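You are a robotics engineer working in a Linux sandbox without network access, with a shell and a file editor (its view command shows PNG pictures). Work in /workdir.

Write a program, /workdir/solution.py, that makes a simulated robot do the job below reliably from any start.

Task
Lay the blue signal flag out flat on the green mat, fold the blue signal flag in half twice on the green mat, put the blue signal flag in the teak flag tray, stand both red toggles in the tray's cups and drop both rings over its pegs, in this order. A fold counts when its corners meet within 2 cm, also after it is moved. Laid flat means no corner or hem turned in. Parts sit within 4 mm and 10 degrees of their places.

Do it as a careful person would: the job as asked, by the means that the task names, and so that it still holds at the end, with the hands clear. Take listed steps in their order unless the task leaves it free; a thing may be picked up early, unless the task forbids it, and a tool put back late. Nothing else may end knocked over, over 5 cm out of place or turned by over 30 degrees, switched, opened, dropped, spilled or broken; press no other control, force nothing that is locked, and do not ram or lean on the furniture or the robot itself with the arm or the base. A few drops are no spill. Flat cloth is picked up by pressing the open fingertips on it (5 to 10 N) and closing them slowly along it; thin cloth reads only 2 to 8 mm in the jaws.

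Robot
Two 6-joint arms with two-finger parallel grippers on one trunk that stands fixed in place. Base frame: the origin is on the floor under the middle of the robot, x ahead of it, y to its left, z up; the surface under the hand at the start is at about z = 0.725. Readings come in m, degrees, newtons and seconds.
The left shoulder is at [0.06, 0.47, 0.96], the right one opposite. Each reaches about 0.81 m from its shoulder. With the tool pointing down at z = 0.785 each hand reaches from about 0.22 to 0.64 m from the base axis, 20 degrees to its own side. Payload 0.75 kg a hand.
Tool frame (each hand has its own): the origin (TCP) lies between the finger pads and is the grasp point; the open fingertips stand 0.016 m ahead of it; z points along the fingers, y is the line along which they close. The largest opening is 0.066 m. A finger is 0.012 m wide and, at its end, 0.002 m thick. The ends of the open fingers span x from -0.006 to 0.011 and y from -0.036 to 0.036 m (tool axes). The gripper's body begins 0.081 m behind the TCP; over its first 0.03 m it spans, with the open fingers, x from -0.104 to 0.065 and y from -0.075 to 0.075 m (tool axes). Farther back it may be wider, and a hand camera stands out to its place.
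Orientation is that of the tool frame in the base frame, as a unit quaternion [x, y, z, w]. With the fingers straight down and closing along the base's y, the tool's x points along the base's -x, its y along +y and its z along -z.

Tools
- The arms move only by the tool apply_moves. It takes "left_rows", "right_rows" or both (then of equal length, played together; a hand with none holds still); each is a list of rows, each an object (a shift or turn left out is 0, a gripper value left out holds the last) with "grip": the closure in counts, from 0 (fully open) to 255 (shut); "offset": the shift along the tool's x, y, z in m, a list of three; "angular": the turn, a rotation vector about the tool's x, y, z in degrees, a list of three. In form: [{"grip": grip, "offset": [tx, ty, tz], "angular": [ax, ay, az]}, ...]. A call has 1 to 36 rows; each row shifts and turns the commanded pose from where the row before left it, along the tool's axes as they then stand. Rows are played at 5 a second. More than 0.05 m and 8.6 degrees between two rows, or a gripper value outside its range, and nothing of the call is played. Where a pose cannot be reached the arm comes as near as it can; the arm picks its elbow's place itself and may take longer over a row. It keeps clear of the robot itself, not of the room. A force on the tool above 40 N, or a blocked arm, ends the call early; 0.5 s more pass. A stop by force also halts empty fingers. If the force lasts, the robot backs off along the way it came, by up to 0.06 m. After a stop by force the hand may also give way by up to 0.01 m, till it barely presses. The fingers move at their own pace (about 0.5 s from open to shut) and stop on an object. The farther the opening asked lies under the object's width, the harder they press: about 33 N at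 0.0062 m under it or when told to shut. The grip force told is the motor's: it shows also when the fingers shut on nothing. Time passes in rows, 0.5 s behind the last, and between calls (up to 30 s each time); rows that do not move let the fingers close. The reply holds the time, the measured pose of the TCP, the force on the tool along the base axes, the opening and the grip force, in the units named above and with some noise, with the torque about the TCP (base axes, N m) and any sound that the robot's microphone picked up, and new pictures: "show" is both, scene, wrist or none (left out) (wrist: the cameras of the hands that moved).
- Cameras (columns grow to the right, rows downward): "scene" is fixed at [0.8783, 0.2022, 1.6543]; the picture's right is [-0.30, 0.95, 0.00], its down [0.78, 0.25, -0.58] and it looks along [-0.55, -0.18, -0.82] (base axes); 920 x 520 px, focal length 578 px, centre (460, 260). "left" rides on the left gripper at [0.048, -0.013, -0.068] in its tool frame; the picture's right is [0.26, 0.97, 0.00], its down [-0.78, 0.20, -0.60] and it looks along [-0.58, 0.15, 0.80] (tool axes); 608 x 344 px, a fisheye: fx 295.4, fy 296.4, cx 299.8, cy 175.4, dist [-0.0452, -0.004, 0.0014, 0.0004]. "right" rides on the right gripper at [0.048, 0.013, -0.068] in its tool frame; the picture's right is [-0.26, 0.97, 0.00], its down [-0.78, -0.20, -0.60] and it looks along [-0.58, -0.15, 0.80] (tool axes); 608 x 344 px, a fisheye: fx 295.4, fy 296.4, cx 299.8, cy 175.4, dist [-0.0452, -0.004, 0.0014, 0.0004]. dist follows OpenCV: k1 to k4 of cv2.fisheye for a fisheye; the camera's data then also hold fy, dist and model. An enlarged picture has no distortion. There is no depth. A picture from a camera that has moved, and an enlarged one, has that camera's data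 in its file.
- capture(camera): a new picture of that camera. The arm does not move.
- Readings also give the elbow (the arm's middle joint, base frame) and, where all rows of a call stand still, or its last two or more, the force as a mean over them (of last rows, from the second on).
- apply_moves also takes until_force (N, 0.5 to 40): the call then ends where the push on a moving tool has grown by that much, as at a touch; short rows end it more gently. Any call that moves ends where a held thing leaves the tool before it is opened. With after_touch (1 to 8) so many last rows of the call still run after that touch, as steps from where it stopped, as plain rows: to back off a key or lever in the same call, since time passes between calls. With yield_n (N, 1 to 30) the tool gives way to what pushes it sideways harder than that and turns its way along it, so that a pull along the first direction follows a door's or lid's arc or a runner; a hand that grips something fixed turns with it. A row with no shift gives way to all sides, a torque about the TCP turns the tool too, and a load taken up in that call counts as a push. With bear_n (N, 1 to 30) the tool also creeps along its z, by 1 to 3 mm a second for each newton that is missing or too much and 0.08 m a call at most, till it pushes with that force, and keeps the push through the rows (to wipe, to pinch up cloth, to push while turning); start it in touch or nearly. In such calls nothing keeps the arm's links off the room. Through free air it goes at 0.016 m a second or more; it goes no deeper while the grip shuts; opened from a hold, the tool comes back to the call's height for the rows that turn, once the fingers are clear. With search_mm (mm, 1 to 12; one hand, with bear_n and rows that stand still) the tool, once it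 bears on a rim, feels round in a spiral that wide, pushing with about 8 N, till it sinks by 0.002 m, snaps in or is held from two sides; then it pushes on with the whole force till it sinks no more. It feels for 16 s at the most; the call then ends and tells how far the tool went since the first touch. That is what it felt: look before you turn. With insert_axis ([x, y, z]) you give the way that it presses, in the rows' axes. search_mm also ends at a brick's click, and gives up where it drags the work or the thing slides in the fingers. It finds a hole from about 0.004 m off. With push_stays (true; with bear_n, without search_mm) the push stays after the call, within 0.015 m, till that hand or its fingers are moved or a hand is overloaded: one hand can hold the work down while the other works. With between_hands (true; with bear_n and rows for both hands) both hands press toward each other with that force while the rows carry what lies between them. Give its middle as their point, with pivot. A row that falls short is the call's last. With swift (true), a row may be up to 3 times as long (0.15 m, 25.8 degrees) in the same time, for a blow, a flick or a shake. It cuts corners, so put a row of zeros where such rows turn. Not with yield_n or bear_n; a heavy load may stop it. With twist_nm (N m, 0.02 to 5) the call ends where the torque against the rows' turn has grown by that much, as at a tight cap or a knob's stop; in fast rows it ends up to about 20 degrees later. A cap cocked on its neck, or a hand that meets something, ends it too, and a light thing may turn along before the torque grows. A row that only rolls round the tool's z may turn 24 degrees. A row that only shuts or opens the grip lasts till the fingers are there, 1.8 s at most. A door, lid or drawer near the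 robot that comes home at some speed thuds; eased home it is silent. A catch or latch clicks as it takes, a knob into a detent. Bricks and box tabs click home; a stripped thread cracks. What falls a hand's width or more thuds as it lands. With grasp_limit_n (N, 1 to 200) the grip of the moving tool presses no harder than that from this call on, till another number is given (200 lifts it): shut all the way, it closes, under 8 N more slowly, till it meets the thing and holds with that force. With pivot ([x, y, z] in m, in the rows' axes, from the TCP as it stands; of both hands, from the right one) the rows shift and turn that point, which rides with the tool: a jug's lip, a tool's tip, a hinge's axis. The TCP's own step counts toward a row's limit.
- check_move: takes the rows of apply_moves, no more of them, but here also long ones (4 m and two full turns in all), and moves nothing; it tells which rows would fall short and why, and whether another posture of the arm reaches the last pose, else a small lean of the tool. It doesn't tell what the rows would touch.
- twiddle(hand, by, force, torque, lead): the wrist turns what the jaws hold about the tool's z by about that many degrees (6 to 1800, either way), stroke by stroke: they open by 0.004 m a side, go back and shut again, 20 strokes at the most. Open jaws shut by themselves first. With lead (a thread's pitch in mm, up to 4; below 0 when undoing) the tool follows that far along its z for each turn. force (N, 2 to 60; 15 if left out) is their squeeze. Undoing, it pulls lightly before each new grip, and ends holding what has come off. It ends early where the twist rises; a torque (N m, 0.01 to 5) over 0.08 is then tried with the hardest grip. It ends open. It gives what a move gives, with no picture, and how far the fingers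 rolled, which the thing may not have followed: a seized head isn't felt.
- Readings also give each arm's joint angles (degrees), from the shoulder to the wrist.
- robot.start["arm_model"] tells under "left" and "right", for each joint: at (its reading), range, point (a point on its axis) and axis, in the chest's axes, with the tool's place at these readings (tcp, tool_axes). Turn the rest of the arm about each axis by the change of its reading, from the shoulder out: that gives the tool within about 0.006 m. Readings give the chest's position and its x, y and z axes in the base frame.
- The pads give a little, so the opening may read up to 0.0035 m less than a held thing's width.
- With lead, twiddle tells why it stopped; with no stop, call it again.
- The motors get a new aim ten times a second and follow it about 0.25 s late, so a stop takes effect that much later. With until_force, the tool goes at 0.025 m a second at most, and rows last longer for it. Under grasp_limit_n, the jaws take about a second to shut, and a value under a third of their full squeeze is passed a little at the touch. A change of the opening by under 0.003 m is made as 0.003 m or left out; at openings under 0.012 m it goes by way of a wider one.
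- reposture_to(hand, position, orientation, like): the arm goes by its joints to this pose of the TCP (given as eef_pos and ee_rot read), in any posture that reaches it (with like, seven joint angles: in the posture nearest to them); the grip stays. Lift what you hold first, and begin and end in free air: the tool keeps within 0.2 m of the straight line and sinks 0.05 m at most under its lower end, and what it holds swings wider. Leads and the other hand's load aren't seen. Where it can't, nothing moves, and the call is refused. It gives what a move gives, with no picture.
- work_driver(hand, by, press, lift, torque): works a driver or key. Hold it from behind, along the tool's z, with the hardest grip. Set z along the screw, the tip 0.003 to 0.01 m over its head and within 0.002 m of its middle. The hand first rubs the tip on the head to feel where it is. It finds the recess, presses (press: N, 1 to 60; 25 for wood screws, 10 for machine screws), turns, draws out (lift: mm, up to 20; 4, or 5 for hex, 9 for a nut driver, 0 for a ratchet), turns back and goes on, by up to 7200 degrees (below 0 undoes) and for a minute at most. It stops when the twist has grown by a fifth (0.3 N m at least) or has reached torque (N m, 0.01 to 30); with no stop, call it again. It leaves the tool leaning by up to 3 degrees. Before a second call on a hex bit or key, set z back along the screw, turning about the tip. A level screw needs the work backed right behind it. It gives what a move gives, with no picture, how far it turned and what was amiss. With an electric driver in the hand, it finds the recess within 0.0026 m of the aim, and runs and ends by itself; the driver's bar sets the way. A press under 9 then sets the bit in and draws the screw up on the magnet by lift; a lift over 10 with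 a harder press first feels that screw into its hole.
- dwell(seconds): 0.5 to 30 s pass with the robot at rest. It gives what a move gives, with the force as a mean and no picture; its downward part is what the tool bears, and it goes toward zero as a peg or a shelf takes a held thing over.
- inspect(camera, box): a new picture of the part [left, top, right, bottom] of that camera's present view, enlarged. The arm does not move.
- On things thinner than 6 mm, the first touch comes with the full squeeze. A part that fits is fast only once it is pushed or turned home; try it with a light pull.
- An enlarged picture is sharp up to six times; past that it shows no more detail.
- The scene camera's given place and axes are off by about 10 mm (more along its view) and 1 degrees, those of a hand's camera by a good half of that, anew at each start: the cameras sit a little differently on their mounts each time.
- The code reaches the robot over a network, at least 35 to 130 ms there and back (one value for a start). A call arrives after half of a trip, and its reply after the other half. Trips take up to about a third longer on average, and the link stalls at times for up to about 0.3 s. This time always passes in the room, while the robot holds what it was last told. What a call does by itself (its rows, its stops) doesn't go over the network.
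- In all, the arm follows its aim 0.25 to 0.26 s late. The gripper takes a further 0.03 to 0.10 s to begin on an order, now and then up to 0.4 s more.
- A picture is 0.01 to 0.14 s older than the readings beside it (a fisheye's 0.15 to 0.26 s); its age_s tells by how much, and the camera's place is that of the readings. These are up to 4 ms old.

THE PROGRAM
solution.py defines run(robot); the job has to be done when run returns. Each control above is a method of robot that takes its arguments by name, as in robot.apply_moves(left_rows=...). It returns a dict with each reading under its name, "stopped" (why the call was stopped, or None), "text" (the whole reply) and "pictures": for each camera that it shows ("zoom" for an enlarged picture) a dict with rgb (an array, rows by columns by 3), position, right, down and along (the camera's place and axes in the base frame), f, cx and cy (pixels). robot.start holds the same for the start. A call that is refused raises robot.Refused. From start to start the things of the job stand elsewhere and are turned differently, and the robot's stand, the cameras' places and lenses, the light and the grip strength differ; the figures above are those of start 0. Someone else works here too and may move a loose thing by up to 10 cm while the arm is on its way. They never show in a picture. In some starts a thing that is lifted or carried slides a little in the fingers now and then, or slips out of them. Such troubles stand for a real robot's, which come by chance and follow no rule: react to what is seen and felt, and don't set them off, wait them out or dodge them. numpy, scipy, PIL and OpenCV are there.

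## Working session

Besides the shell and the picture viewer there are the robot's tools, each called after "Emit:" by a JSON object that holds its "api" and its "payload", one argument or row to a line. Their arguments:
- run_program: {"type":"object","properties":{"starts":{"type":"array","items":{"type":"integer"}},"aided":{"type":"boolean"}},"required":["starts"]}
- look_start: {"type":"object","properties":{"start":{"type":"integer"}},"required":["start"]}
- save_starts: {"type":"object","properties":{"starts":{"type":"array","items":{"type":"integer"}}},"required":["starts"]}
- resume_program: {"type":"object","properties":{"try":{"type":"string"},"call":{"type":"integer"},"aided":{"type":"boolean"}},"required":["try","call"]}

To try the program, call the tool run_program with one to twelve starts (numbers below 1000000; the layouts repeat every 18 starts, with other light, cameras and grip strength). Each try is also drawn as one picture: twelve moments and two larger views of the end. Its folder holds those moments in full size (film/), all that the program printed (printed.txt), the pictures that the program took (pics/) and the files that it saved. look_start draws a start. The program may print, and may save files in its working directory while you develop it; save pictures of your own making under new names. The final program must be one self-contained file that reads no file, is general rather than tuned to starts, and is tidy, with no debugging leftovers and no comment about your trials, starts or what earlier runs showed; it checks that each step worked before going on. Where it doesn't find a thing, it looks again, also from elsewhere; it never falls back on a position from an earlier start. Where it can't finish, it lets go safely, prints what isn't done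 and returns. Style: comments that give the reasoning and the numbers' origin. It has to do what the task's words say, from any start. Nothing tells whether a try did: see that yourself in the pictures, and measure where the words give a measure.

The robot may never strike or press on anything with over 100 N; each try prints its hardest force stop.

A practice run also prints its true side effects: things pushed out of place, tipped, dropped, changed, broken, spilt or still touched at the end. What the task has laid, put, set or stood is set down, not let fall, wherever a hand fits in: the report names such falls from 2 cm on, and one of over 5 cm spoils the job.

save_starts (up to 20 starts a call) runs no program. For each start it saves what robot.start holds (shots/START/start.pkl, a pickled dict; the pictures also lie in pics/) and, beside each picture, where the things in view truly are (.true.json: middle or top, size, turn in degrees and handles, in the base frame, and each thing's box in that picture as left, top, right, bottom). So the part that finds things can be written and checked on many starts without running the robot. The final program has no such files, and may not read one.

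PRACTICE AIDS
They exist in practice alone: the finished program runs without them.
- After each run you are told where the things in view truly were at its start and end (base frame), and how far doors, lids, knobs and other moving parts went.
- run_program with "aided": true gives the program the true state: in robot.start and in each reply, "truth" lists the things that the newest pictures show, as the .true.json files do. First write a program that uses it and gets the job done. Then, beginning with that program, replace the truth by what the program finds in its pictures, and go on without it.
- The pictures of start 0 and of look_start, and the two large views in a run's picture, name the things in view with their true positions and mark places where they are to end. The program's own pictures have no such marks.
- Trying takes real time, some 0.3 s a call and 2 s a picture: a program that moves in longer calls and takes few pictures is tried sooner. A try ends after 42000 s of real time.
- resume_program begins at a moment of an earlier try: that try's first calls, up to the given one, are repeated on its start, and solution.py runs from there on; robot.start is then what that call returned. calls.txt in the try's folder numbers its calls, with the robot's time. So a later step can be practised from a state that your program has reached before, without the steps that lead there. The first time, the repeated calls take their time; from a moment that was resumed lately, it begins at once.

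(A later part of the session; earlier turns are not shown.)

View /workdir/dev/m.png

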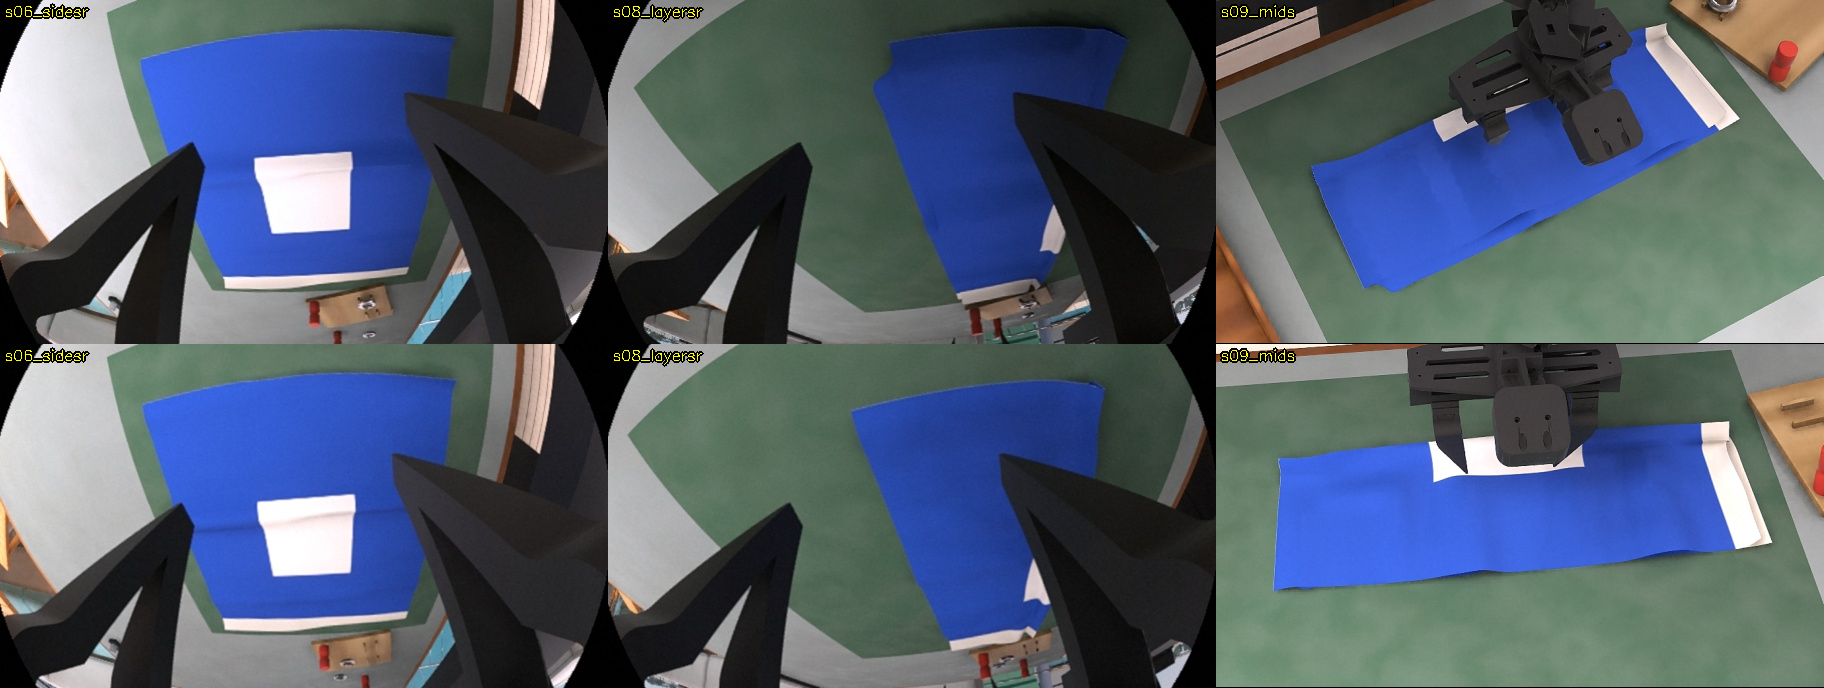

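```bash
cd /workdir; wc -l src/*.py; cat src/65_fold.py
```

```text
    18 src/00_head.py
   230 src/10_geom.py
   288 src/20_arm.py
    28 src/25_clear.py
   198 src/30_calib.py
   117 src/40_touch.py
   144 src/45_flag_sight.py
    99 src/46_tray_sight.py
   169 src/47_part_sight.py
    94 src/50_tray.py
   142 src/60_flag.py
   349 src/65_fold.py
   255 src/70_parts.py
    47 src/90_run.py
  2178 total
# ---------------------------------------------------------------- folding the flag

# Both folds are made alike: the middle line is pinched up, the two halves hang down
# side by side, and a quick swing lays them down trailing behind the hand. So the
# corners meet by symmetry, and no fingertip has to part one thin layer from another.

FOLD_LINE = 0.33       # where the first fold is laid down: the hands stay clear of the platform
# One row each: the way still to go, the height, and how far the hand leans the way it goes.
# The way shrinks faster than the height, so the hems touch down trailing and do not roll under.
FIRST_SWING = [(0.113, 0.112, 22), (0.032, 0.052, 16), (0.006, 0.025, 9), (0.0, 0.014, 6)]
SECOND_SWING = [(0.16, 0.13, 20), (0.07, 0.058, 4), (0.035, 0.022, -8)]
# The lift before the second swing: the share of the way to the swing's start, and the height.
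SECOND_LIFT = [(0, 0.02), (0, 0.06), (0.05, 0.11), (0.2, 0.155), (0.45, 0.185), (0.72, 0.198), (0.92, 0.198),
               (1, 0.19)]


def swing(rig, rows):
    """Play one pose a row, fast enough for the hanging cloth to trail as it lands."""
    rig.run({arm: arm.line(poses, [1] * len(poses)) for arm, poses in rows.items()}, swift=True, free=False)


def release(rig, poses, opening=0.015, back=0.045):
    """Lower the fold to these poses, open a little and draw the fingers off it along their length."""
    rig.move(poses, 0.06, grasp_limit_n=200)
    rig.hold(list(poses), 2, jaws={arm: opening for arm in poses})
    rig.move({arm: shifted(T, -back * T[:3, 2]) for arm, T in poses.items()}, 0.08)


def take_up(rig, arms):
    """Take the push off after a pinch and firm the grip; tells whether there is cloth in it."""
    rig.run({arm: [arm.joints] for arm in arms}, push={arm: -UP for arm in arms}, grasp_limit_n=20)
    dbg('grip', rig, arms)
    return has_cloth(arms)


def first_fold(rig, corners, place):
    """Double the flat flag, far hem on near hem. Tells whether the hands kept their hold."""
    arms, opening, force, goals = rig.arms, 0.044, 9.0, {}
    # The pinches are made a little beyond the middle, by as much as brings the corners level in the
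    # end: the far left one curls up and so falls short, the far right one is drawn out under the rest.
    for arm, near, far, beyond in zip(arms, corners, corners[::-1], (0.001, 0.007)):
        along, length = unit(far.point - near.point), np.linalg.norm(far.point - near.point)
        inward = -arm.side * np.cross(UP, along)
        spot = near.point + (min(length, FLAG[0]) / 2 + beyond) * along + 0.016 * inward
        goals[arm] = tips_at(spot, leaning(arm, [spot + UP * 0.04], bearing(inward), 5))
    rig.travel(lifted(goals, 0.04), 0.05, jaws={arm: opening for arm in arms})
    press(rig, goals, force, {arm: opening for arm in arms}, 0.006)
    dbg('aim', rig, goals)
    pinch(rig, goals, force, opening)
    dbg('pinched', rig)
    taken = {arm: arm.pose for arm in arms}
    span = min(np.linalg.norm(tips_of(taken[rig.left]) - tips_of(taken[rig.right])) + 0.003, FLAG[1] - 0.034)
    # Each half hangs 0.128 m, and its hem clears the mat by 30 mm when the swing begins.
    height, start = (FLAG[0] - opening) / 2 + 0.03, FOLD_LINE + 0.258

    def hands(x, height, tilt):
        return {arm: tips_at([x, place[1] + arm.side * span / 2, TABLE + height],
                             tilted(attitude(-arm.side * 90, 5), -AHEAD, tilt)) for arm in arms}

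    def by_arm(steps):
        return {arm: [step[arm] for step in steps] for arm in arms}

    if take_up(rig, arms):
        x = np.mean([tips_of(T)[0] for T in taken.values()])
        rig.move(by_arm([lifted(taken, 0.03), hands(x, height, 0), hands(start, height, 25)]), 0.12, rest=3)
    if not has_cloth(arms):
        release(rig, lifted(taken, 0.012))
        return False
    # The swing stops 30 mm short; the slow rest of the way draws the layers straight.
    swing(rig, by_arm([hands(FOLD_LINE + 0.03 + way, height, tilt) for way, height, tilt in FIRST_SWING]))
    release(rig, hands(FOLD_LINE, 0.006, -22))
    return True


def open_corners(rig, outline):
    """The points of the doubled flag's left and right open corners, or None if it does not lie straight."""
    expected = {rig.left: outline[3], rig.right: outline[2]}
    views = rig.peer({arm: tips_at(c.spot(0.015, 0.0, 0.062), attitude(bearing(c.inward), 12))
                      for arm, c in expected.items()}, 0.05, jaws={arm: JAW for arm in expected})
    dbg('keep', rig, 'layers', *views.values())
    left, right = (c.seen(views[arm], lengths=(0.08, 0.07)) for arm, c in expected.items())
    if left and right and abs(np.linalg.norm(left.point - right.point) - FLAG[1]) < 0.014:
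        return left.point, right.point
    return None


def middle_line(rig, spot, left, width):
    """How far to the left of this spot the scene camera sees the middle of the flag, now about so wide."""
    half = np.array([0.08, 0.23])
    view = rig.overhead(spot, half)
    dbg('keep', rig, 'mid', view)
    border = Border(view, spot, half, 0.0007)
    return (border.bulge(spot + (width / 2 - HOIST) * left, left, 0.025)
            - border.bulge(spot - width / 2 * left, -left, 0.025)) / 2


def set_astride(rig, arm, goal, force, opening):
    """Bear on the flag with the fingertips within 2 mm of their goal across it, for that counts twice."""
    aim = goal
    for attempt in range(3):
        press(rig, {arm: aim}, force, {arm: opening}, 0.012)
        miss = (tips_of(arm.pose) - tips_of(goal)) * [1, 1, 0]
        dbg('aim2', rig, arm, goal)
        if abs(miss[1]) < 0.002 or attempt == 2:
            return
        aim = shifted(aim, -0.6 * miss)
        let_up(rig, [arm])


def pinch_middle(rig, arm, spot, R):
    """Pinch up both layers of the doubled flag at this spot on its middle line.

    Returns the width that is then left of it to hang down.
    """
    opening, force, left = JAW - 0.001, 10.0, R[:, 1]
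    # The scene camera's own error drops out of the difference.
    width, zero = FLAG[1], middle_line(rig, spot, left, FLAG[1])
    for again in (False, True):
        goal, width = tips_at(spot, R), width - opening
        set_astride(rig, arm, goal, force, opening)
        pinch(rig, {arm: goal}, force, opening, slowly=True)
        take_up(rig, [arm])
        spot = at(tips_of(arm.pose), TABLE)
        off = middle_line(rig, spot, left, width) - zero
        dbg('clamp', rig, arm, off, zero)
        # Both layers read 2.1 mm and more in the jaws.
        if again or arm.width > 0.00205 and abs(off) < 0.006:
            return width
        # A thin or lopsided pinch is left standing as a ridge; a second one astride of it takes all.
        rig.move({arm: shifted(arm.pose, UP * 0.009)}, 0.04, grasp_limit_n=200)
        rig.hold([arm], 3, jaws={arm: opening})
        spot = spot + (middle_line(rig, spot, left, width) - zero) * left
        dbg('clamp', rig, arm, (spot - tips_of(arm.pose)) @ left, zero)


def second_fold(rig, mat, arm, left, right):
    """Double the flag again, given its open corners. Returns where it then lies, or None."""
    yaw = bearing(left - right) - 90
    # The pinch is near the middle of the doubled flag's depth, so that it hangs straight.
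    spot = (left + right) / 2 - 0.06 * heading(yaw) + 0.001 * LEFT
    R = leaning(arm, [spot + UP * 0.05], yaw)
    rig.travel({arm: tips_at(spot + UP * 0.05, R), rig.other(arm): resting_place(rig.other(arm))}, 0.07,
               jaws={arm: JAW - 0.001})
    # The swing is made for what one pinch leaves hanging, and shrinks with that.
    scale = pinch_middle(rig, arm, spot, R) / (FLAG[1] - JAW)
    taken, lean, stride = tips_of(arm.pose), lean_of(R), (1 + scale) / 2 * LEFT

    def hand(xy, height, tilt, askew=0.0):
        def pose(give):
            R = tilted(attitude(askew * yaw, askew * lean), -LEFT, tilt - arm.side * give)
            return tips_at(at(xy, TABLE + max(height * scale, min(height, 0.022))), R)
        return pose(first_good(range(0, 50, 2), lambda give: arm.stretch(pose(give)) < REACH - 0.01))

    # The fold is laid down well on the mat, where this arm reaches both ends of the 0.275 m swing.
    end = at([max(0.365, mat.place[0] - 0.085), -0.05 if arm is rig.left else -0.15], TABLE)
    rows = [hand(taken + share * (end + 0.275 * stride - taken), height, share * 30, 1 - share)
            for share, height in SECOND_LIFT]
    rows += [hand(end + way * stride, height, tilt) for way, height, tilt in SECOND_SWING]
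    # Given time, the hanging layers would sag apart; so lift and swing are one motion.
    if has_cloth([arm]):
        swing(rig, {arm: rows})
    if not has_cloth([arm]):
        release(rig, {arm: shifted(arm.pose, UP * 0.01)})
        return None
    release(rig, {arm: hand(end, 0.008, -22)}, *((0.015, 0.045) if scale > 0.9 else (0.025, 0.06)))
    dbg('shape', rig, 'FOLD2')
    return end + 0.075 * stride


def fold_flag(rig, mat, keeper):
    """Lay the flag flat and fold it twice; returns where the folded flag lies."""
    retire(rig, rig.arms)
    place = choose_place(rig, mat)
    for _ in range(4):
        keeper.find()
        keeper.make_room(0.32, place[1] - FLAG[1] / 2 - 0.012)
        if first_fold(rig, lay_flat(rig, mat, place), place):
            break
    else:
        raise Trouble("the flag slips from the fingers")
    dbg('pairs', rig, 'FOLD1')
    # The roll of the fold takes up some cloth, so the open hems lie 117 mm beyond the fingers.
    outline = corners_from([at([FOLD_LINE + 0.049, place[1]] + way[:2] * [0.068, FLAG[1] / 2], TABLE)
                            for way in DIAGONALS])
    arm = rig.right if place[1] < 0 else rig.left
    for _ in range(6):
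        corners = open_corners(rig, outline)
        middle = corners and second_fold(rig, mat, arm, *corners)
        if middle is not None:
            cloth = folded_flag(rig, middle)
            dbg('log', 'folded size', mm(np.ptp(cloth, axis=0)))
            if np.ptp(cloth, axis=0).max() < 0.6 * FLAG[1]:
                join_corners(rig, cloth, heading(42), TABLE, anyway=True)
                return middle
        # A ruck is drawn out as it was from the flat flag; both layers go with the fingertips.
        survey = Survey(rig, mat, outline)
        if survey.corners:
            spread(rig, survey, [FOLD_LINE - 0.019, place[1]], 0.08)
    raise Trouble("the second fold does not come about")


# ---------------------------------------------------------------- bringing the corners together

def folded_flag(rig, middle):
    """The points that the folded flag covers, as the right hand sees them about here."""
    arm = rig.right
    for turned in (0, 50):
        view = rig.peer({arm: lookout(arm, middle, 0.28, turned, -5), rig.left: resting_place(rig.left)},
                        jaws={arm: JAW})[arm]
        dbg('keep', rig, 'bundle', view)
        plan = Plan(view, middle, 0.24, TABLE + 0.012, 0.002)
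        parts = blobs(closed(opened(is_blue(smooth(plan.rgb)), 1) & view.shows(plan.points), 3), 1500)
        if parts:
            return plan.points[parts[0]]
    raise Trouble("the folded flag is not to be found")


def view_tips(rig, arm, near, out):
    """The white and the blue tips of the folded flag's corners near a point, from close by."""
    for turned in (0, -30, 30):
        # The left hand looks at them from outside, the right one over the flag.
        point = near + UP * 0.06 - arm.side * 0.005 * out
        pose = tips_at(point, leaning(arm, [point], bearing(-arm.side * out) + turned, 12))
        view = rig.peer({arm: pose, rig.other(arm): resting_place(rig.other(arm))}, 0.06,
                        jaws={arm: JAW})[arm]
        zoom = rig.close_up(arm, view, box_corners(near - [0.06, 0.06, 0], near + [0.06, 0.06, 0]))
        dbg('keep', rig, 'tips', view, zoom)
        whites, blues = loose_corners(zoom, near, out)
        dbg('tips', rig, near, whites, blues)
        if whites:
            return whites, blues
    raise Trouble("the flag's corners are not to be seen")


def squeeze(rig, arm, first, second, out):
    """Set a fingertip on each of two corners and shut the jaws; returns where the corners then lie.

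    Each corner swings about the flag's middle. The hand draws outward meanwhile,
    or the cloth would only buckle and spring back.
    """
    force, opening = 9.0, np.clip(np.linalg.norm(first - second) + 0.006, 0.026, JAW)
    square = unit(np.cross(first - second, UP))
    spot, pull = (first + second) / 2 - 0.009 * out, 0.4 * opening * out
    R = leaning(arm, [spot + pull + UP * 0.03], bearing(-arm.side * square * np.sign(square @ out)), 10)
    # A leaning fingertip touches with the edge that lies 8.5 mm off the tool's axis.
    goal = tips_at(at(spot - 0.0085 * R[:, 0], spot[2]), R)
    dbg('log', 'squeeze', mm(opening), 'out', round(bearing(out)), 'yaw', round(bearing(-R[:, 0])), 'lean', round(lean_of(R)))
    # The fingertips come down on a slant, which strokes curled tips outward instead of folding them in.
    for height, back, speed in ((0.04, 0.014, 0.15), (0.02, 0.014, 0.07), (0.009, 0.007, 0.04), (0.0005, 0, 0.03)):
        rig.move({arm: shifted(resting(goal), UP * height - out * back)}, speed, free=back > 0, jaws={arm: opening})
    bear(rig, [arm], force)
    stroke(rig, {arm: goal}, force, {arm: [[opening]]})
    dbg('aim', rig, {arm: goal})
    dbg('shape', rig, 'down')
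    start = tips_of(arm.pose)
    for share in np.linspace(0, 1, 4 if opening > 0.03 else 3)[1:]:
        width = opening + share * (0.003 - opening)
        if rig.move({arm: tips_at(at(start + share * pull, tips_of(arm.pose)[2]), R)}, 0.03,
                    push={arm: force * (0.4 * out - UP)}, jaws={arm: width})["stopped"]:
            arm.push = np.zeros(3)
            bear(rig, [arm], force)
        stroke(rig, {arm: goal}, force, {arm: [[width]]})
    rig.run({arm: [arm.joints] * 2}, push={arm: -UP}, jaws={arm: 0.012})
    rig.move({arm: [shifted(arm.pose, UP * h) for h in (0.004, 0.008, 0.035)]}, 0.1)
    dbg('shape', rig, 'SQ')
    return (first + second) / 2 + pull


def join_corners(rig, cloth, out, level, anyway=False):
    """See that the folded flag's four corners meet; they point about this way and lie on this level.

    With anyway they are squeezed at least once, for a tip may lie hidden under the white strip.
    """
    near, aside = at(cloth[np.argmax(cloth @ out)], level), np.cross(UP, out)
    for attempt in range(4):
        # The left hand works square to its arm here, so it gains no reach by leaning.
        outside = tips_at(near + 0.02 * out + UP * 0.04, attitude(bearing(-out) - 20, 10))
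        arm = rig.left if rig.left.stretch(outside) < REACH - 0.008 else rig.right
        whites, blues = view_tips(rig, arm, near, out)
        lead = max(whites, key=lambda tip: tip @ out)
        # A squeeze leaves no corner far off, but it raises ripples that look like tips.
        tips = [tip for tip in whites + blues if attempt == 0 or np.linalg.norm(tip - lead) < 0.035]
        spread = max(np.linalg.norm(a - b) for a in tips for b in tips)
        if anyway and attempt == 0:
            tips.append(lead + 0.018 * aside - 0.006 * out)
        # The curled tips stand up to 14 mm above the lowest, which leaves as much of the 20 mm allowed.
        elif spread < 0.014:
            return
        # A squeeze helps corners that lie side by side, not those that lie one behind the other.
        pairs = [(a, b) for a, b in itertools.combinations(tips, 2)
                 if abs((a - b) @ aside) > max(0.8 * abs((a - b) @ out), 0.009)]
        if not pairs or attempt == 3:
            break
        near = squeeze(rig, arm, *max(pairs, key=lambda pair: abs((pair[0] - pair[1]) @ aside)), out)
    # A raised tip seems up to 5 mm farther off than it is.
    if spread > 0.025:
        dbg('log', 'WOULD GIVE UP', mm(spread))
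        dbg('keep', rig, 'none'); return
        raise Trouble("the flag's corners do not meet")


# ---------------------------------------------------------------- putting the flag into the tray

def scoop(rig, edge, yaw):
    """Take all layers at the second fold: one fingertip holds them down, the other slides under."""
    arm, opening, force = rig.right, 0.056, 6.0

    def axes(yaw):
        return leaning(arm, [edge + UP * 0.05 + heading(yaw + 90) * (opening - 0.012)], yaw)
    # Far to the left the hand rather turns outward than leans by over 16 degrees.
    yaw = first_good([yaw, yaw + 15, yaw + 30], lambda yaw: lean_of(axes(yaw)) < 17)
    across = heading(yaw + 90)
    goal = dipped(tips_at(edge + across * (opening / 2 - 0.012), axes(yaw)), -across, 0.0007, opening)
    rig.travel({arm: shifted(goal, UP * 0.06)}, 0.07, jaws={arm: opening})
    press(rig, {arm: goal}, force, {arm: opening}, 0.025)
    stroke(rig, {arm: goal}, force, {arm: [[opening]]})
    rig.move({arm: tips_at(tips_of(arm.pose) + across * (opening - 0.005) / 2, goal[:3, :3])}, 0.016,
             push={arm: -force * UP}, jaws={arm: 0}, rest=2)
    rig.run({arm: [arm.joints]}, push={arm: -UP})
    dbg('shape', rig, 'scooped')
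    return has_cloth([arm])


def stow_flag(rig, keeper, middle):
    """Draw the folded flag by its fold over the tray's left wall, till all of it lies inside."""
    arm = rig.right
    for _ in range(5):
        tray = keeper.find()
        cloth = folded_flag(rig, middle)
        middle, inside = at(cloth.mean(0), TABLE), tray.holds(cloth, 0.003).mean()
        dbg('log', 'bundle', mm(middle[:2]), 'inside', inside.round(3))
        dbg('shape', rig, 'seen')
        if inside > 0.99:
            return join_corners(rig, cloth, heading(tray.yaw + 42), TABLE + Tray.FLOOR)
        yaw = tray.yaw if inside > 0.2 else 0.0
        own = (cloth - middle) @ turn(UP * np.radians(yaw))
        edge = middle + heading(yaw + 90) * own[np.abs(own[:, 0]) < 0.015, 1].min()
        edge[2] += Tray.FLOOR * tray.holds(edge)
        if scoop(rig, edge, yaw):
            # Left of the tray's middle, height, and how far the hand leans the way it goes.
            steps = [(0.16, 0.07, 20), (0.06, 0.055, 20), (-0.06, 0.035, 5), (-0.06, 0.016, 0)]
            now = apply(inverse(tray.pose), tips_of(arm.pose))[1]
            path = [tips_at(tray.world([Tray.INSIDE[0], min(left, now), height]),
                            tilted(attitude(tray.yaw), -tray.pose[:3, 1], tilt)) for left, height, tilt in steps]
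            rig.move({arm: [shifted(arm.pose, UP * 0.03)] + path}, 0.1)
            dbg('shape', rig, 'in')
            middle = at(tips_of(arm.pose), TABLE) + 0.08 * tray.pose[:3, 1]
        rig.hold([arm], 2, jaws={arm: 0.024})
    raise Trouble("the flag does not go into the tray")
```

```bash
cd /workdir; cat src/45_flag_sight.py src/90_run.py src/00_head.py; cat dev/full.py; cat dev/devtools.py
```

```text
# ---------------------------------------------------------------- seeing the flag

FLAG = np.array([0.300, 0.378])    # depth and width of the spread flag, measured
HOIST = 0.024                      # width of the white strip along its left hem
# The corners' order: near left, near right, far right, far left.
DIAGONALS = np.array([[-1, 1, 0], [-1, -1, 0], [1, -1, 0], [1, 1, 0]])


class Border:
    """Where the flag ends in a picture: points on the table, with outward normals.

    White is much like the grey table, so it counts as flag only on a given mat;
    beyond that mat's edge the white strip is taken to lie left of the blue.
    """

    def __init__(self, view, middle, half, step, mat=None):
        plan = Plan(view, middle, half, TABLE + 0.001, step)
        rgb = smooth(plan.rgb)
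        cloth, green = is_blue(rgb), is_green(rgb)
        if mat is not None and green.any():
            white = ~green & (rgb.min(2) > 0.95 * np.median(rgb[green, 1]))
            rows = round(HOIST / step)
            strip = cv2.dilate(opened(cloth, 1).astype(np.uint8), np.ones((rows, 1)), anchor=(0, rows - 1)) > 0
            cloth = closed(cloth | np.where(mat.covers(plan.points, 0.003), white, strip), 3)
        cloth = sum(blobs(opened(cloth, 1), 3e-4 / step ** 2), np.zeros(cloth.shape))
        p, n = edges(smooth(255 * cloth, 1.5), 20)
        inside, outside = (sample(rgb, p + n * d / step) for d in (0.005, -0.005))
        # Where the black robot lies outside, it only hides the flag.
        free = is_green(outside) | (outside[:, 0] > 0.6 * inside[:, 2])
        self.points = plan.world(p[free]) * [1, 1, 0] + TABLE * UP
        self.normals = np.c_[-n[free], np.zeros(free.sum())]
        self.step = step

    def extreme(self, way):
        return self.points[np.argmax(self.points @ way)] if len(self.points) else None

    def bulge(self, point, out, aside=0.008):
        """How far beyond this point the border passes it, judged from so far to either side."""
        beyond, beside = (self.points - point) @ out, (self.points - point) @ np.cross(UP, out)
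        near = (self.normals @ out > 0.5) & (np.abs(beside) < aside) & (np.abs(beyond) < 0.03)
        return np.median(beyond[near]) if near.any() else 0.0

    def hem(self, start, along, out, length, within):
        """The hem that runs about so from start, as (point, direction), or None."""
        s, d = (self.points - start) @ along, (self.points - start) @ out
        keep = (self.normals @ out > 0.85) & (s > 0.005) & (s < length) & (np.abs(d) < within)
        s, d = s[keep], d[keep]
        if len(s) < 5:
            return None
        # Of all slopes up to 11 degrees, take the line that has most points within 1.5 mm.
        offsets = np.sort(d - np.linspace(-0.2, 0.2, 21)[:, None] * s)
        votes = np.array([np.searchsorted(o, o + 0.003) - np.arange(len(o)) for o in offsets])
        i, j = np.unravel_index(np.argmax(votes), votes.shape)
        on = np.abs(d - (i - 10) * 0.02 * s - offsets[i, j] - 0.0015) < 0.002
        if on.sum() * self.step < max(0.012, 0.2 * length):
            return None
        s, d = s[on], d[on]
        # A short piece tells little about the slope, which then stays as expected.
        slope = np.mean((s - s.mean()) * d) / (s.var() + 0.008 ** 2)
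        return start + (d.mean() - slope * s.mean()) * out, unit(along + slope * out)


class Corner:
    """A corner of the flag, with the directions in which its side hem and cross hem leave it."""

    def __init__(self, point, along, inward):
        self.point, self.along, self.inward = at(point, TABLE), unit(along), unit(inward)

    def spot(self, along, inward, height=0.0):
        return self.point + along * self.along + inward * self.inward + height * UP

    def seen(self, view, within=0.025, lengths=(0.1, 0.1)):
        """This corner as the picture shows it, where the lines of its hems cross; or None.

        A curled tip misleads, so the lines are better than the tip itself.
        """
        strip = HOIST if self.inward[1] < 0 else 0.0
        border = Border(view, self.spot(0.04, 0.04 + strip), 0.1, 0.0007)
        start = self.spot(0, strip)
        side = border.hem(start, self.along, -self.inward, lengths[0], within)
        cross = border.hem(start, self.inward, -self.along, lengths[1], within)
        if side is None or cross is None:
            return None
        steps = np.linalg.solve(np.c_[side[1], -cross[1]][:2], (cross[0] - side[0])[:2])
        return Corner(side[0] + steps[0] * side[1] - strip * cross[1], side[1], cross[1])


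def corners_from(points):
    """The four corners of a quadrilateral, given as points in the usual order."""
    return [Corner(points[i], points[3 - i] - points[i], points[i ^ 1] - points[i]) for i in range(4)]


def rough_flag(rig, mat):
    """The flag's corners from the scene camera, as its farthest points along the diagonals."""
    border = Border(rig.look(rig.scene), (0.48, 0.0), np.array([0.29, 0.48]), 0.002, mat)
    if len(border.points) < 100:
        return None
    return corners_from([border.extreme(way) for way in DIAGONALS])


def sharp_corners(plan, mask, span, out):
    """Where the outline of a mask turns sharply within so many mm to either side and points about this way."""
    found, n = [], round(span / plan.step)
    for contour in cv2.findContours(mask.astype(np.uint8), cv2.RETR_EXTERNAL, cv2.CHAIN_APPROX_NONE)[0]:
        if len(contour) < 12 * n:
            continue
        points = plan.world(ndimage.gaussian_filter1d(contour[:, 0].astype(float), 1.0, axis=0, mode="wrap"))
        before, after = unit(points - np.roll(points, n, 0)), unit(np.roll(points, -n, 0) - points)
        sharpness = np.degrees(np.arctan2(0.05 - np.cross(before, after)[:, 2], np.sum(before * after, 1)))
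        ways = unit(before - after)
        keep = (sharpness > 50) & (sharpness == ndimage.maximum_filter1d(sharpness, 2 * n + 1, mode="wrap"))
        found += [(p, w) for p, w in zip(points[keep], ways[keep]) if w @ out > 0.45]
    return found


def loose_corners(view, near, out):
    """The tips of the folded flag's corners near a point, as lists of the white and the blue ones.

    out is the way from the flag's middle to them. The white ones lie on top; a blue
    one shows only where it stands out from under them.
    """
    plan = Plan(view, near, 0.07, near[2] + 0.005, 0.0003)
    rgb = smooth(plan.rgb, 0.8)
    r, g, b = channels(rgb)
    clear = view.shows(plan.points, 1)
    # White cloth takes on a little of the colour of the mat or the tray under it.
    white = opened((b > 0.72 * r) & (b < 1.25 * r) & (r > 0.93 * g) & (g > 0.4 * np.percentile(g, 99)) & clear, 2)
    blue = (b > 1.15 * np.maximum(r, g)) & (b > 45) & clear
    ground = (is_green(rgb) | is_wood(rgb)) & clear
    cloth = next(iter(blobs(closed(white | blue, 2), 5000)), np.zeros_like(blue))
    inner = ndimage.binary_erosion(clear, iterations=15)

    def share(mask, point):
        return sample(mask.astype(float), plan.cells([point]))[0]
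    whites = [p for p, way in sharp_corners(plan, closed(white & cloth, 3), 0.003, out)
              if share(inner, p) > 0.5 and share(ground | blue, p + 0.002 * way) > 0.5]
    blues = [p for p, way in sharp_corners(plan, cloth, 0.002, out)
             if share(inner, p) > 0.5 and share(ground, p + 0.002 * way) > 0.5 and share(blue, p - 0.0012 * way) > 0.5]
    # Both white corners are equally far from the flag's middle; what lies well behind is a ripple in the hem.
    whites = [p for p in whites if p @ out > max(q @ out for q in whites) - 0.012]
    if not whites and (white & cloth).any():
        # A tip that has been pressed blunt is still the white that lies farthest out.
        whites = [max(plan.points[white & cloth][::5], key=lambda p: p @ out)]
    return [[at(p, near[2]) for p in tips] for tips in (whites, blues)]
# ---------------------------------------------------------------- the job

STEPS = ["lay the flag flat and fold it twice", "put the flag in the tray", "stand the toggles in the cups",
         "drop the rings over the pegs", "slide the tray back to its place"]


def job(rig):
    """Do the steps in their order; yields after each one that has been seen to hold."""
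    mat, keeper = calibrate(rig), TrayKeeper(rig)
    dbg('calibrated', rig, mat)
    mover, places = PartMover(rig, keeper), [(Toggle, Tray.CUPS), (Ring, Tray.PEGS)]
    middle = fold_flag(rig, mat, keeper)
    yield
    stow_flag(rig, keeper, middle)
    dbg('shape', rig, 'STOWED')
    yield
    for kind, sockets in places:
        mover.stow(kind, sockets)
        yield
    keeper.put_back()
    # The parts are looked at once more after that ride, and put right if need be.
    for kind, sockets in places:
        mover.stow(kind, sockets)
    keeper.put_back()
    dbg('shape', rig, 'END')
    yield


def let_go_safely(rig):
    """Lower whatever a hand still holds until it touches, open, and take both hands clear."""
    for arm in rig.arms:
        if arm.grip > 250 and arm.width > 0.0006:
            down = at(tips_of(arm.pose), TABLE + 0.003) - tips_of(arm.pose)
            rig.move({arm: shifted(arm.pose, down)}, 0.05, free=False, until_force=8)
            rig.hold([arm], 2, jaws={arm: min(arm.width + 0.012, JAW)})
    retire(rig, rig.arms)


def run(robot):
    rig, undone = Rig(robot), list(STEPS)
    try:
        for _ in job(rig):
            undone.pop(0)
    except (Trouble, robot.Refused) as trouble:
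        print(f"Stopped: {trouble}.")
    print("Not done: " + "; ".join(undone) + "." if undone else "All done.")
    let_go_safely(rig)
"""Spread and fold the signal flag, stow it in the tray, then stow toggles and rings."""
import itertools

import cv2
import numpy as np
from scipy import ndimage
from scipy.optimize import least_squares
from scipy.spatial.transform import Rotation

TABLE = 0.725                      # height of the table top, from the job sheet
MAT = np.array([0.38, 0.46])       # the green mat, measured: depth and width
TIP = 0.016                        # the fingertips stand this far ahead of the TCP
JAW = 0.066                        # largest opening
UP = np.array([0.0, 0.0, 1.0])


class Trouble(Exception):
    """A step did not work and the program has no further way to try it."""
run=guarded(run)
import pickle, os, time, traceback
np.set_printoptions(suppress=True,linewidth=200,precision=4)
_f=open("log.txt","w")
def log(*a):
    _f.write(" ".join(str(i) for i in a)+"\n"); _f.flush()
def thing(r,name): return [t for t in r.get('truth',[]) if t['name']==name]
def logflag(rig,tag=''):
    f=thing(rig.reply,'blue signal flag')
    if f: f=f[0]; log('   flag',tag,f['own_corners'],'open',f['lies_open'],'top',f['top_z'])
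    return f
def logarm(rig,tag,goals=None):
    for a in goals or rig.arms:
        log(f"{tag:9s}{a.name[0]} t{rig.reply['t']:.1f} tip",tips_of(a.pose).round(4),'err',((tips_of(a.pose)-tips_of(goals[a]))*1000).round(1) if goals else '','F',a.force,'w',a.width,rig.reply[a.name+'_grasp_force'],rig.reply['stopped'] or '')
def save_cal(rig,mat,name='cal.pkl'):
    pickle.dump(dict(bal=[c.balance for c in [rig.scene]+rig.arms],mat=mat.place,scene=rig.scene.mount,arms={a.name:(a.offsets,a.mount,a.command,a.grip) for a in rig.arms}),open(name,'wb'))
def load_cal(rig,name,cmd=False):
    d=pickle.load(open(name,'rb')); rig.scene.mount=d['scene']
    for c,b in zip([rig.scene]+rig.arms,d['bal']): c.balance=b
    for a in rig.arms:
        a.offsets,a.mount=d['arms'][a.name][:2]
        if cmd: a.command,a.grip=d['arms'][a.name][2:]
    return Mat(*d['mat'])

_n=[0]
def snap(rig,tag,c=(0.42,0.02),half=0.26,z=TABLE):
    P=rig.scene_view.pixels(np.array([[c[0]+a*half*0.8,c[1]+b*half,z] for a in(-1,1) for b in(-1,1)]))
    v=rig.look(rig.scene,np.r_[np.maximum(P.min(0),0),np.minimum(P.max(0),[919,519])])
    keep(v,tag); return v
def keep(v,tag):
    _n[0]+=1; cv2.imwrite(f's{_n[0]:02d}_{tag}.jpg',np.clip(v.rgb[...,::-1],0,255).astype(np.uint8))
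START=int(os.getcwd().split('start')[-1].split('_')[0])
VIEWS=[]; DEV=dict(off=np.zeros(2))
def pack(v): return dict(rgb=np.clip(v.rgb,0,255).astype(np.uint8),focal=v.focal,centre=v.centre,dist=v.dist,pose=v.pose,who=v.owner.name,tool=getattr(v.owner,'pose',None),width=getattr(v.owner,'width',None))
def mm(x): return (np.asarray(x)*1000).round().astype(int).tolist()
def truth(rig,name='blue signal flag'):
    if rig.reply.get('truth'): DEV['truth']=rig.reply['truth']
    return [t for t in DEV.get('truth',[]) if t['name']==name]
def true_corners(rig):
    f=truth(rig); return np.array(f[0]['own_corners'])+np.r_[DEV['off'],0] if f else None
def dbg(kind,*a):
    if kind=='log': return log('  ',*a)
    if kind=='reach':
        e=np.linalg.norm(tips_of(a[0].chain(a[2])[0])-tips_of(a[1]))
        if e>0.002: log('   UNREACHED',a[0].name,mm(e),mm(tips_of(a[1])),np.degrees(a[2]).round())
        return
    rig=a[0]; t=f"t{rig.reply['t']:.0f}"
    if kind=='state':
        C=true_corners(rig); s=''
        if C is not None:
            f=truth(rig)[0]; D=np.linalg.norm(C[:,None]-C,axis=2)*1000
            s=f"C {mm(C-UP*TABLE)} d03 {D[0,3]:.0f} d12 {D[1,2]:.0f} MAX {D.max():.0f} open {f['lies_open']} top {f['top_z']}".replace(', ',',')
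        log(f"S {a[1]:8s}",t,*[f"{x.name[0]}{mm(tips_of(x.pose)-UP*TABLE)}w{x.width*1000:.1f}".replace(', ',',') for x in a[2]],s,(rig.reply['stopped'] or '')[:50])
    elif kind=='stroke': log('     stroke',*[f"{x.name[0]} {np.degrees(np.arcsin(x.pose[2,1])-a[2][x]):.2f} z{(tips_of(x.pose)[2]-TABLE)*1000:.1f} F{x.force[2]:.0f} w{x.width*1000:.1f} |" for x in a[1]],(rig.reply['stopped'] or '')[:50])
    elif kind=='keep':
        truth(rig)
        for v in a[2:]: keep(v,a[1]+v.owner.name[0]); VIEWS.append((a[1],pack(v),DEV.get('truth'),DEV['off']))
    elif kind=='zoom': dbg('keep',rig,a[1],rig.look(a[2],(120,0,480,220)))
    elif kind=='wrist': dbg('keep',rig,a[1],rig.look(a[2]))
    elif kind=='corners':
        C=true_corners(rig)
        log('   V',a[1],*[None if c is None else mm((c.point-(0 if C is None else C[i]))[:2]) for i,c in enumerate(a[2])])
    elif kind=='upper':
        C=true_corners(rig); arm,c,g=a[1:]; i=0 if c.inward[1]<0 else 1
        log('   V upper',arm.name[0],None if g is None else mm(g),'' if C is None else f"true {mm([(C[3-i]-c.point)@c.along,(C[3-i]-c.point)@c.inward])} corner err {mm((c.point-C[i])[:2])}")
    elif kind=='tray':
        T=truth(rig,'teak flag tray'); log('   V tray',t,mm(a[1].place[:2]),round(a[1].yaw,1),'' if not T else f"err {mm(a[1].place[:2]-T[0]['centre'][:2]-DEV['off'])} {a[1].yaw-T[0]['yaw']-90:.1f}")
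    elif kind=='arm': x=a[2]; log(f"   A {a[1]:8s}",t,x.name[0],((tips_of(x.pose)-UP*TABLE)*1000).round(1),f"w{x.width*1000:.1f}",'F',x.force,(rig.reply['stopped'] or '')[:60],*a[3:])
    elif kind=='goal': x=a[2]; log(f"   G {a[1]:8s}",t,x.name[0],'off',((tips_of(x.pose)-tips_of(a[3]))*1000).round(1),'rot',round(np.degrees(np.linalg.norm(rotvec(x.pose[:3,:3].T@a[3][:3,:3]))),1),'F',x.force,(rig.reply['stopped'] or '')[:60])
    elif kind=='part':
        dbg('keep',rig,a[1],a[3]); p=a[2]; T=truth(rig,'flag toggle')+truth(rig,'halyard ring'); s=''
        if p and T:
            q=min(T,key=lambda q:np.linalg.norm(q['centre']-p.centre)); s=f"err {((p.centre-q['centre']-np.r_[DEV['off'],0])*1000).round(1)} {q['name'][-6:]} tilt {q['tilt']}"
        log('   P',a[1],t,*([p.NAME,mm(p.centre-TABLE*UP),f'tilt {p.tilt:.0f}'] if p else ['NONE']),s)
    elif kind in globals(): globals()[kind](*a)
def begin(robot):
    """fresh start or resumed try"""
    path=f'/workdir/dev/cal/{START}.pkl'
    if robot.start['t']>1:
        s0=pickle.load(open('/workdir/shots/0/start.pkl','rb'))
        for k in ('arm_model','chest axes','chest position'): robot.start.setdefault(k,s0[k])
        if 'scene' not in robot.start.setdefault('pictures',{}): robot.start['pictures']['scene']=robot.capture(camera='scene')['pictures']['scene']
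    rig=Rig(robot)
    if os.path.exists(path) and (robot.start['t']>1 or DEV.get('cached',True)):
        mat=load_cal(rig,path)
        for x in rig.arms: x.grip=255*(1-x.width/JAW)
    else:
        mat=calibrate(rig); save_cal(rig,mat)
    import json
    T=json.load(open(f'/workdir/shots/{START%18}/pics/000_scene.true.json'))['things']
    DEV['off']=mat.place[:2]-[t for t in T if t['name']=='green mat'][0]['top'][:2]
    return rig,mat
def guarded(f):
    def run(robot):
        try: f(robot)
        except Trouble as e: log('TROUBLE',e); print('TROUBLE',e)
        except Exception: log(traceback.format_exc()); print('CRASH')
        finally: pickle.dump(VIEWS,open('views.pkl','wb'))
    return run
def fresh(rig):
    if not rig.reply.get('truth'):
        r=rig.robot.capture(camera='scene')
        if r.get('truth'): DEV['truth']=r['truth']
    return true_corners(rig)
def aim(rig,goals): log('   aim',*[f"{a.name[0]}{((tips_of(a.pose)-tips_of(T))*1000).round(1)}" for a,T in goals.items()])
def pinched(rig):
    C=fresh(rig)
    if C is not None: log('PINCH',*[f"{a.name[0]} w{a.width*1000:.1f} d {mm([tips_of(a.pose)[0]-C[i,0], C[3-i,0]-tips_of(a.pose)[0]])}" for i,a in enumerate(rig.arms)])
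def aim2(rig,arm,T):
    C=true_corners(rig); log('   aim2',arm.name[0],((tips_of(arm.pose)-tips_of(T))*1000).round(1),round(wrapped(bearing(arm.pose[:3,1])-bearing(T[:3,1])),1),*([] if C is None else ['vs truth y',mm(tips_of(arm.pose)[1]-C[:,1].mean()),'yaw',round(wrapped(bearing(arm.pose[:3,1])-bearing(C[0]+C[3]-C[1]-C[2])),1)]))
def pairs(rig, tag):
    C=fresh(rig)
    if C is None: return
    f = truth(rig)[0]
    log(f"P {tag:7s} t{rig.reply['t']:.0f} L short/in/z", mm([C[0,0]-C[3,0], C[0,1]-C[3,1]]), mm(C[[0,3],2]-TABLE), 'R', mm([C[1,0]-C[2,0], C[2,1]-C[1,1]]), mm(C[[1,2],2]-TABLE), 'at', mm(C[0,:2]), mm(C[1,:2]), f['lies_open'], f['top_z'])
def shape(rig, tag):
    C=fresh(rig)
    if C is None: return
    f = truth(rig)[0]; D = np.linalg.norm(C[:, None] - C, axis=2) * 1000; H=np.linalg.norm((C[:, None] - C)[...,:2], axis=2) * 1000; m = C.mean(0) * [1, 1, 0] + TABLE * UP
    log(f"Q {tag:7s} t{rig.reply['t']:.0f} MAX {D.max():.0f} H {H.max():.0f} at {mm(m[:2])} {mm(C - m)} top {f['top_z']}".replace(', ', ','), *[f"w{a.width*1000:.1f}" for a in rig.arms], (rig.reply['stopped'] or '')[:60])
ORDER=[216,217,218,219,220,221,222,223,224,228,230,232]
def grip(rig,arms): log('   grip',*[f"{a.name[0]} w{a.width*1000:.1f} {rig.reply[a.name+'_grasp_force']}" for a in arms])
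def tips(rig,near,W,B):
    C=true_corners(rig); T=np.array(W+B)
    if not len(T): return log('   tips NONE near',mm(near[:2]))
    m=T.mean(0) if C is None else C.mean(0)
    log('   tips W',mm([(p-m)[:2] for p in W]),'B',mm([(p-m)[:2] for p in B]),'spread',mm(np.linalg.norm(T[:,None]-T,axis=2).max()),'near off',mm((near-m)[:2]),'' if C is None else f"true {mm((C-m)[:,:2])}")
def clamp(rig,arm,off,zero):
    C=true_corners(rig); p=tips_of(arm.pose)
    log(f"K {arm.name[0]} t{rig.reply['t']:.0f} w {arm.width*1000:.1f} off {off*1000:.1f} zero {zero*1000:.1f} at {mm(p-TABLE*UP)}",'' if C is None else f"true {(C[:,1].mean()-p[1])*1000:.1f} C {mm(C-at(p,TABLE))} top {truth(rig)[0]['top_z']}".replace(', ',','))
def calibrated(rig,mat):
    import json
    T=json.load(open(f'/workdir/shots/{START%18}/pics/000_scene.true.json'))['things']
    DEV['off']=mat.place[:2]-[t for t in T if t['name']=='green mat'][0]['top'][:2]
    save_cal(rig,mat); log('CAL',rig.reply['t'],'mat',mm(mat.place[:2]),'off',mm(DEV['off']))
```

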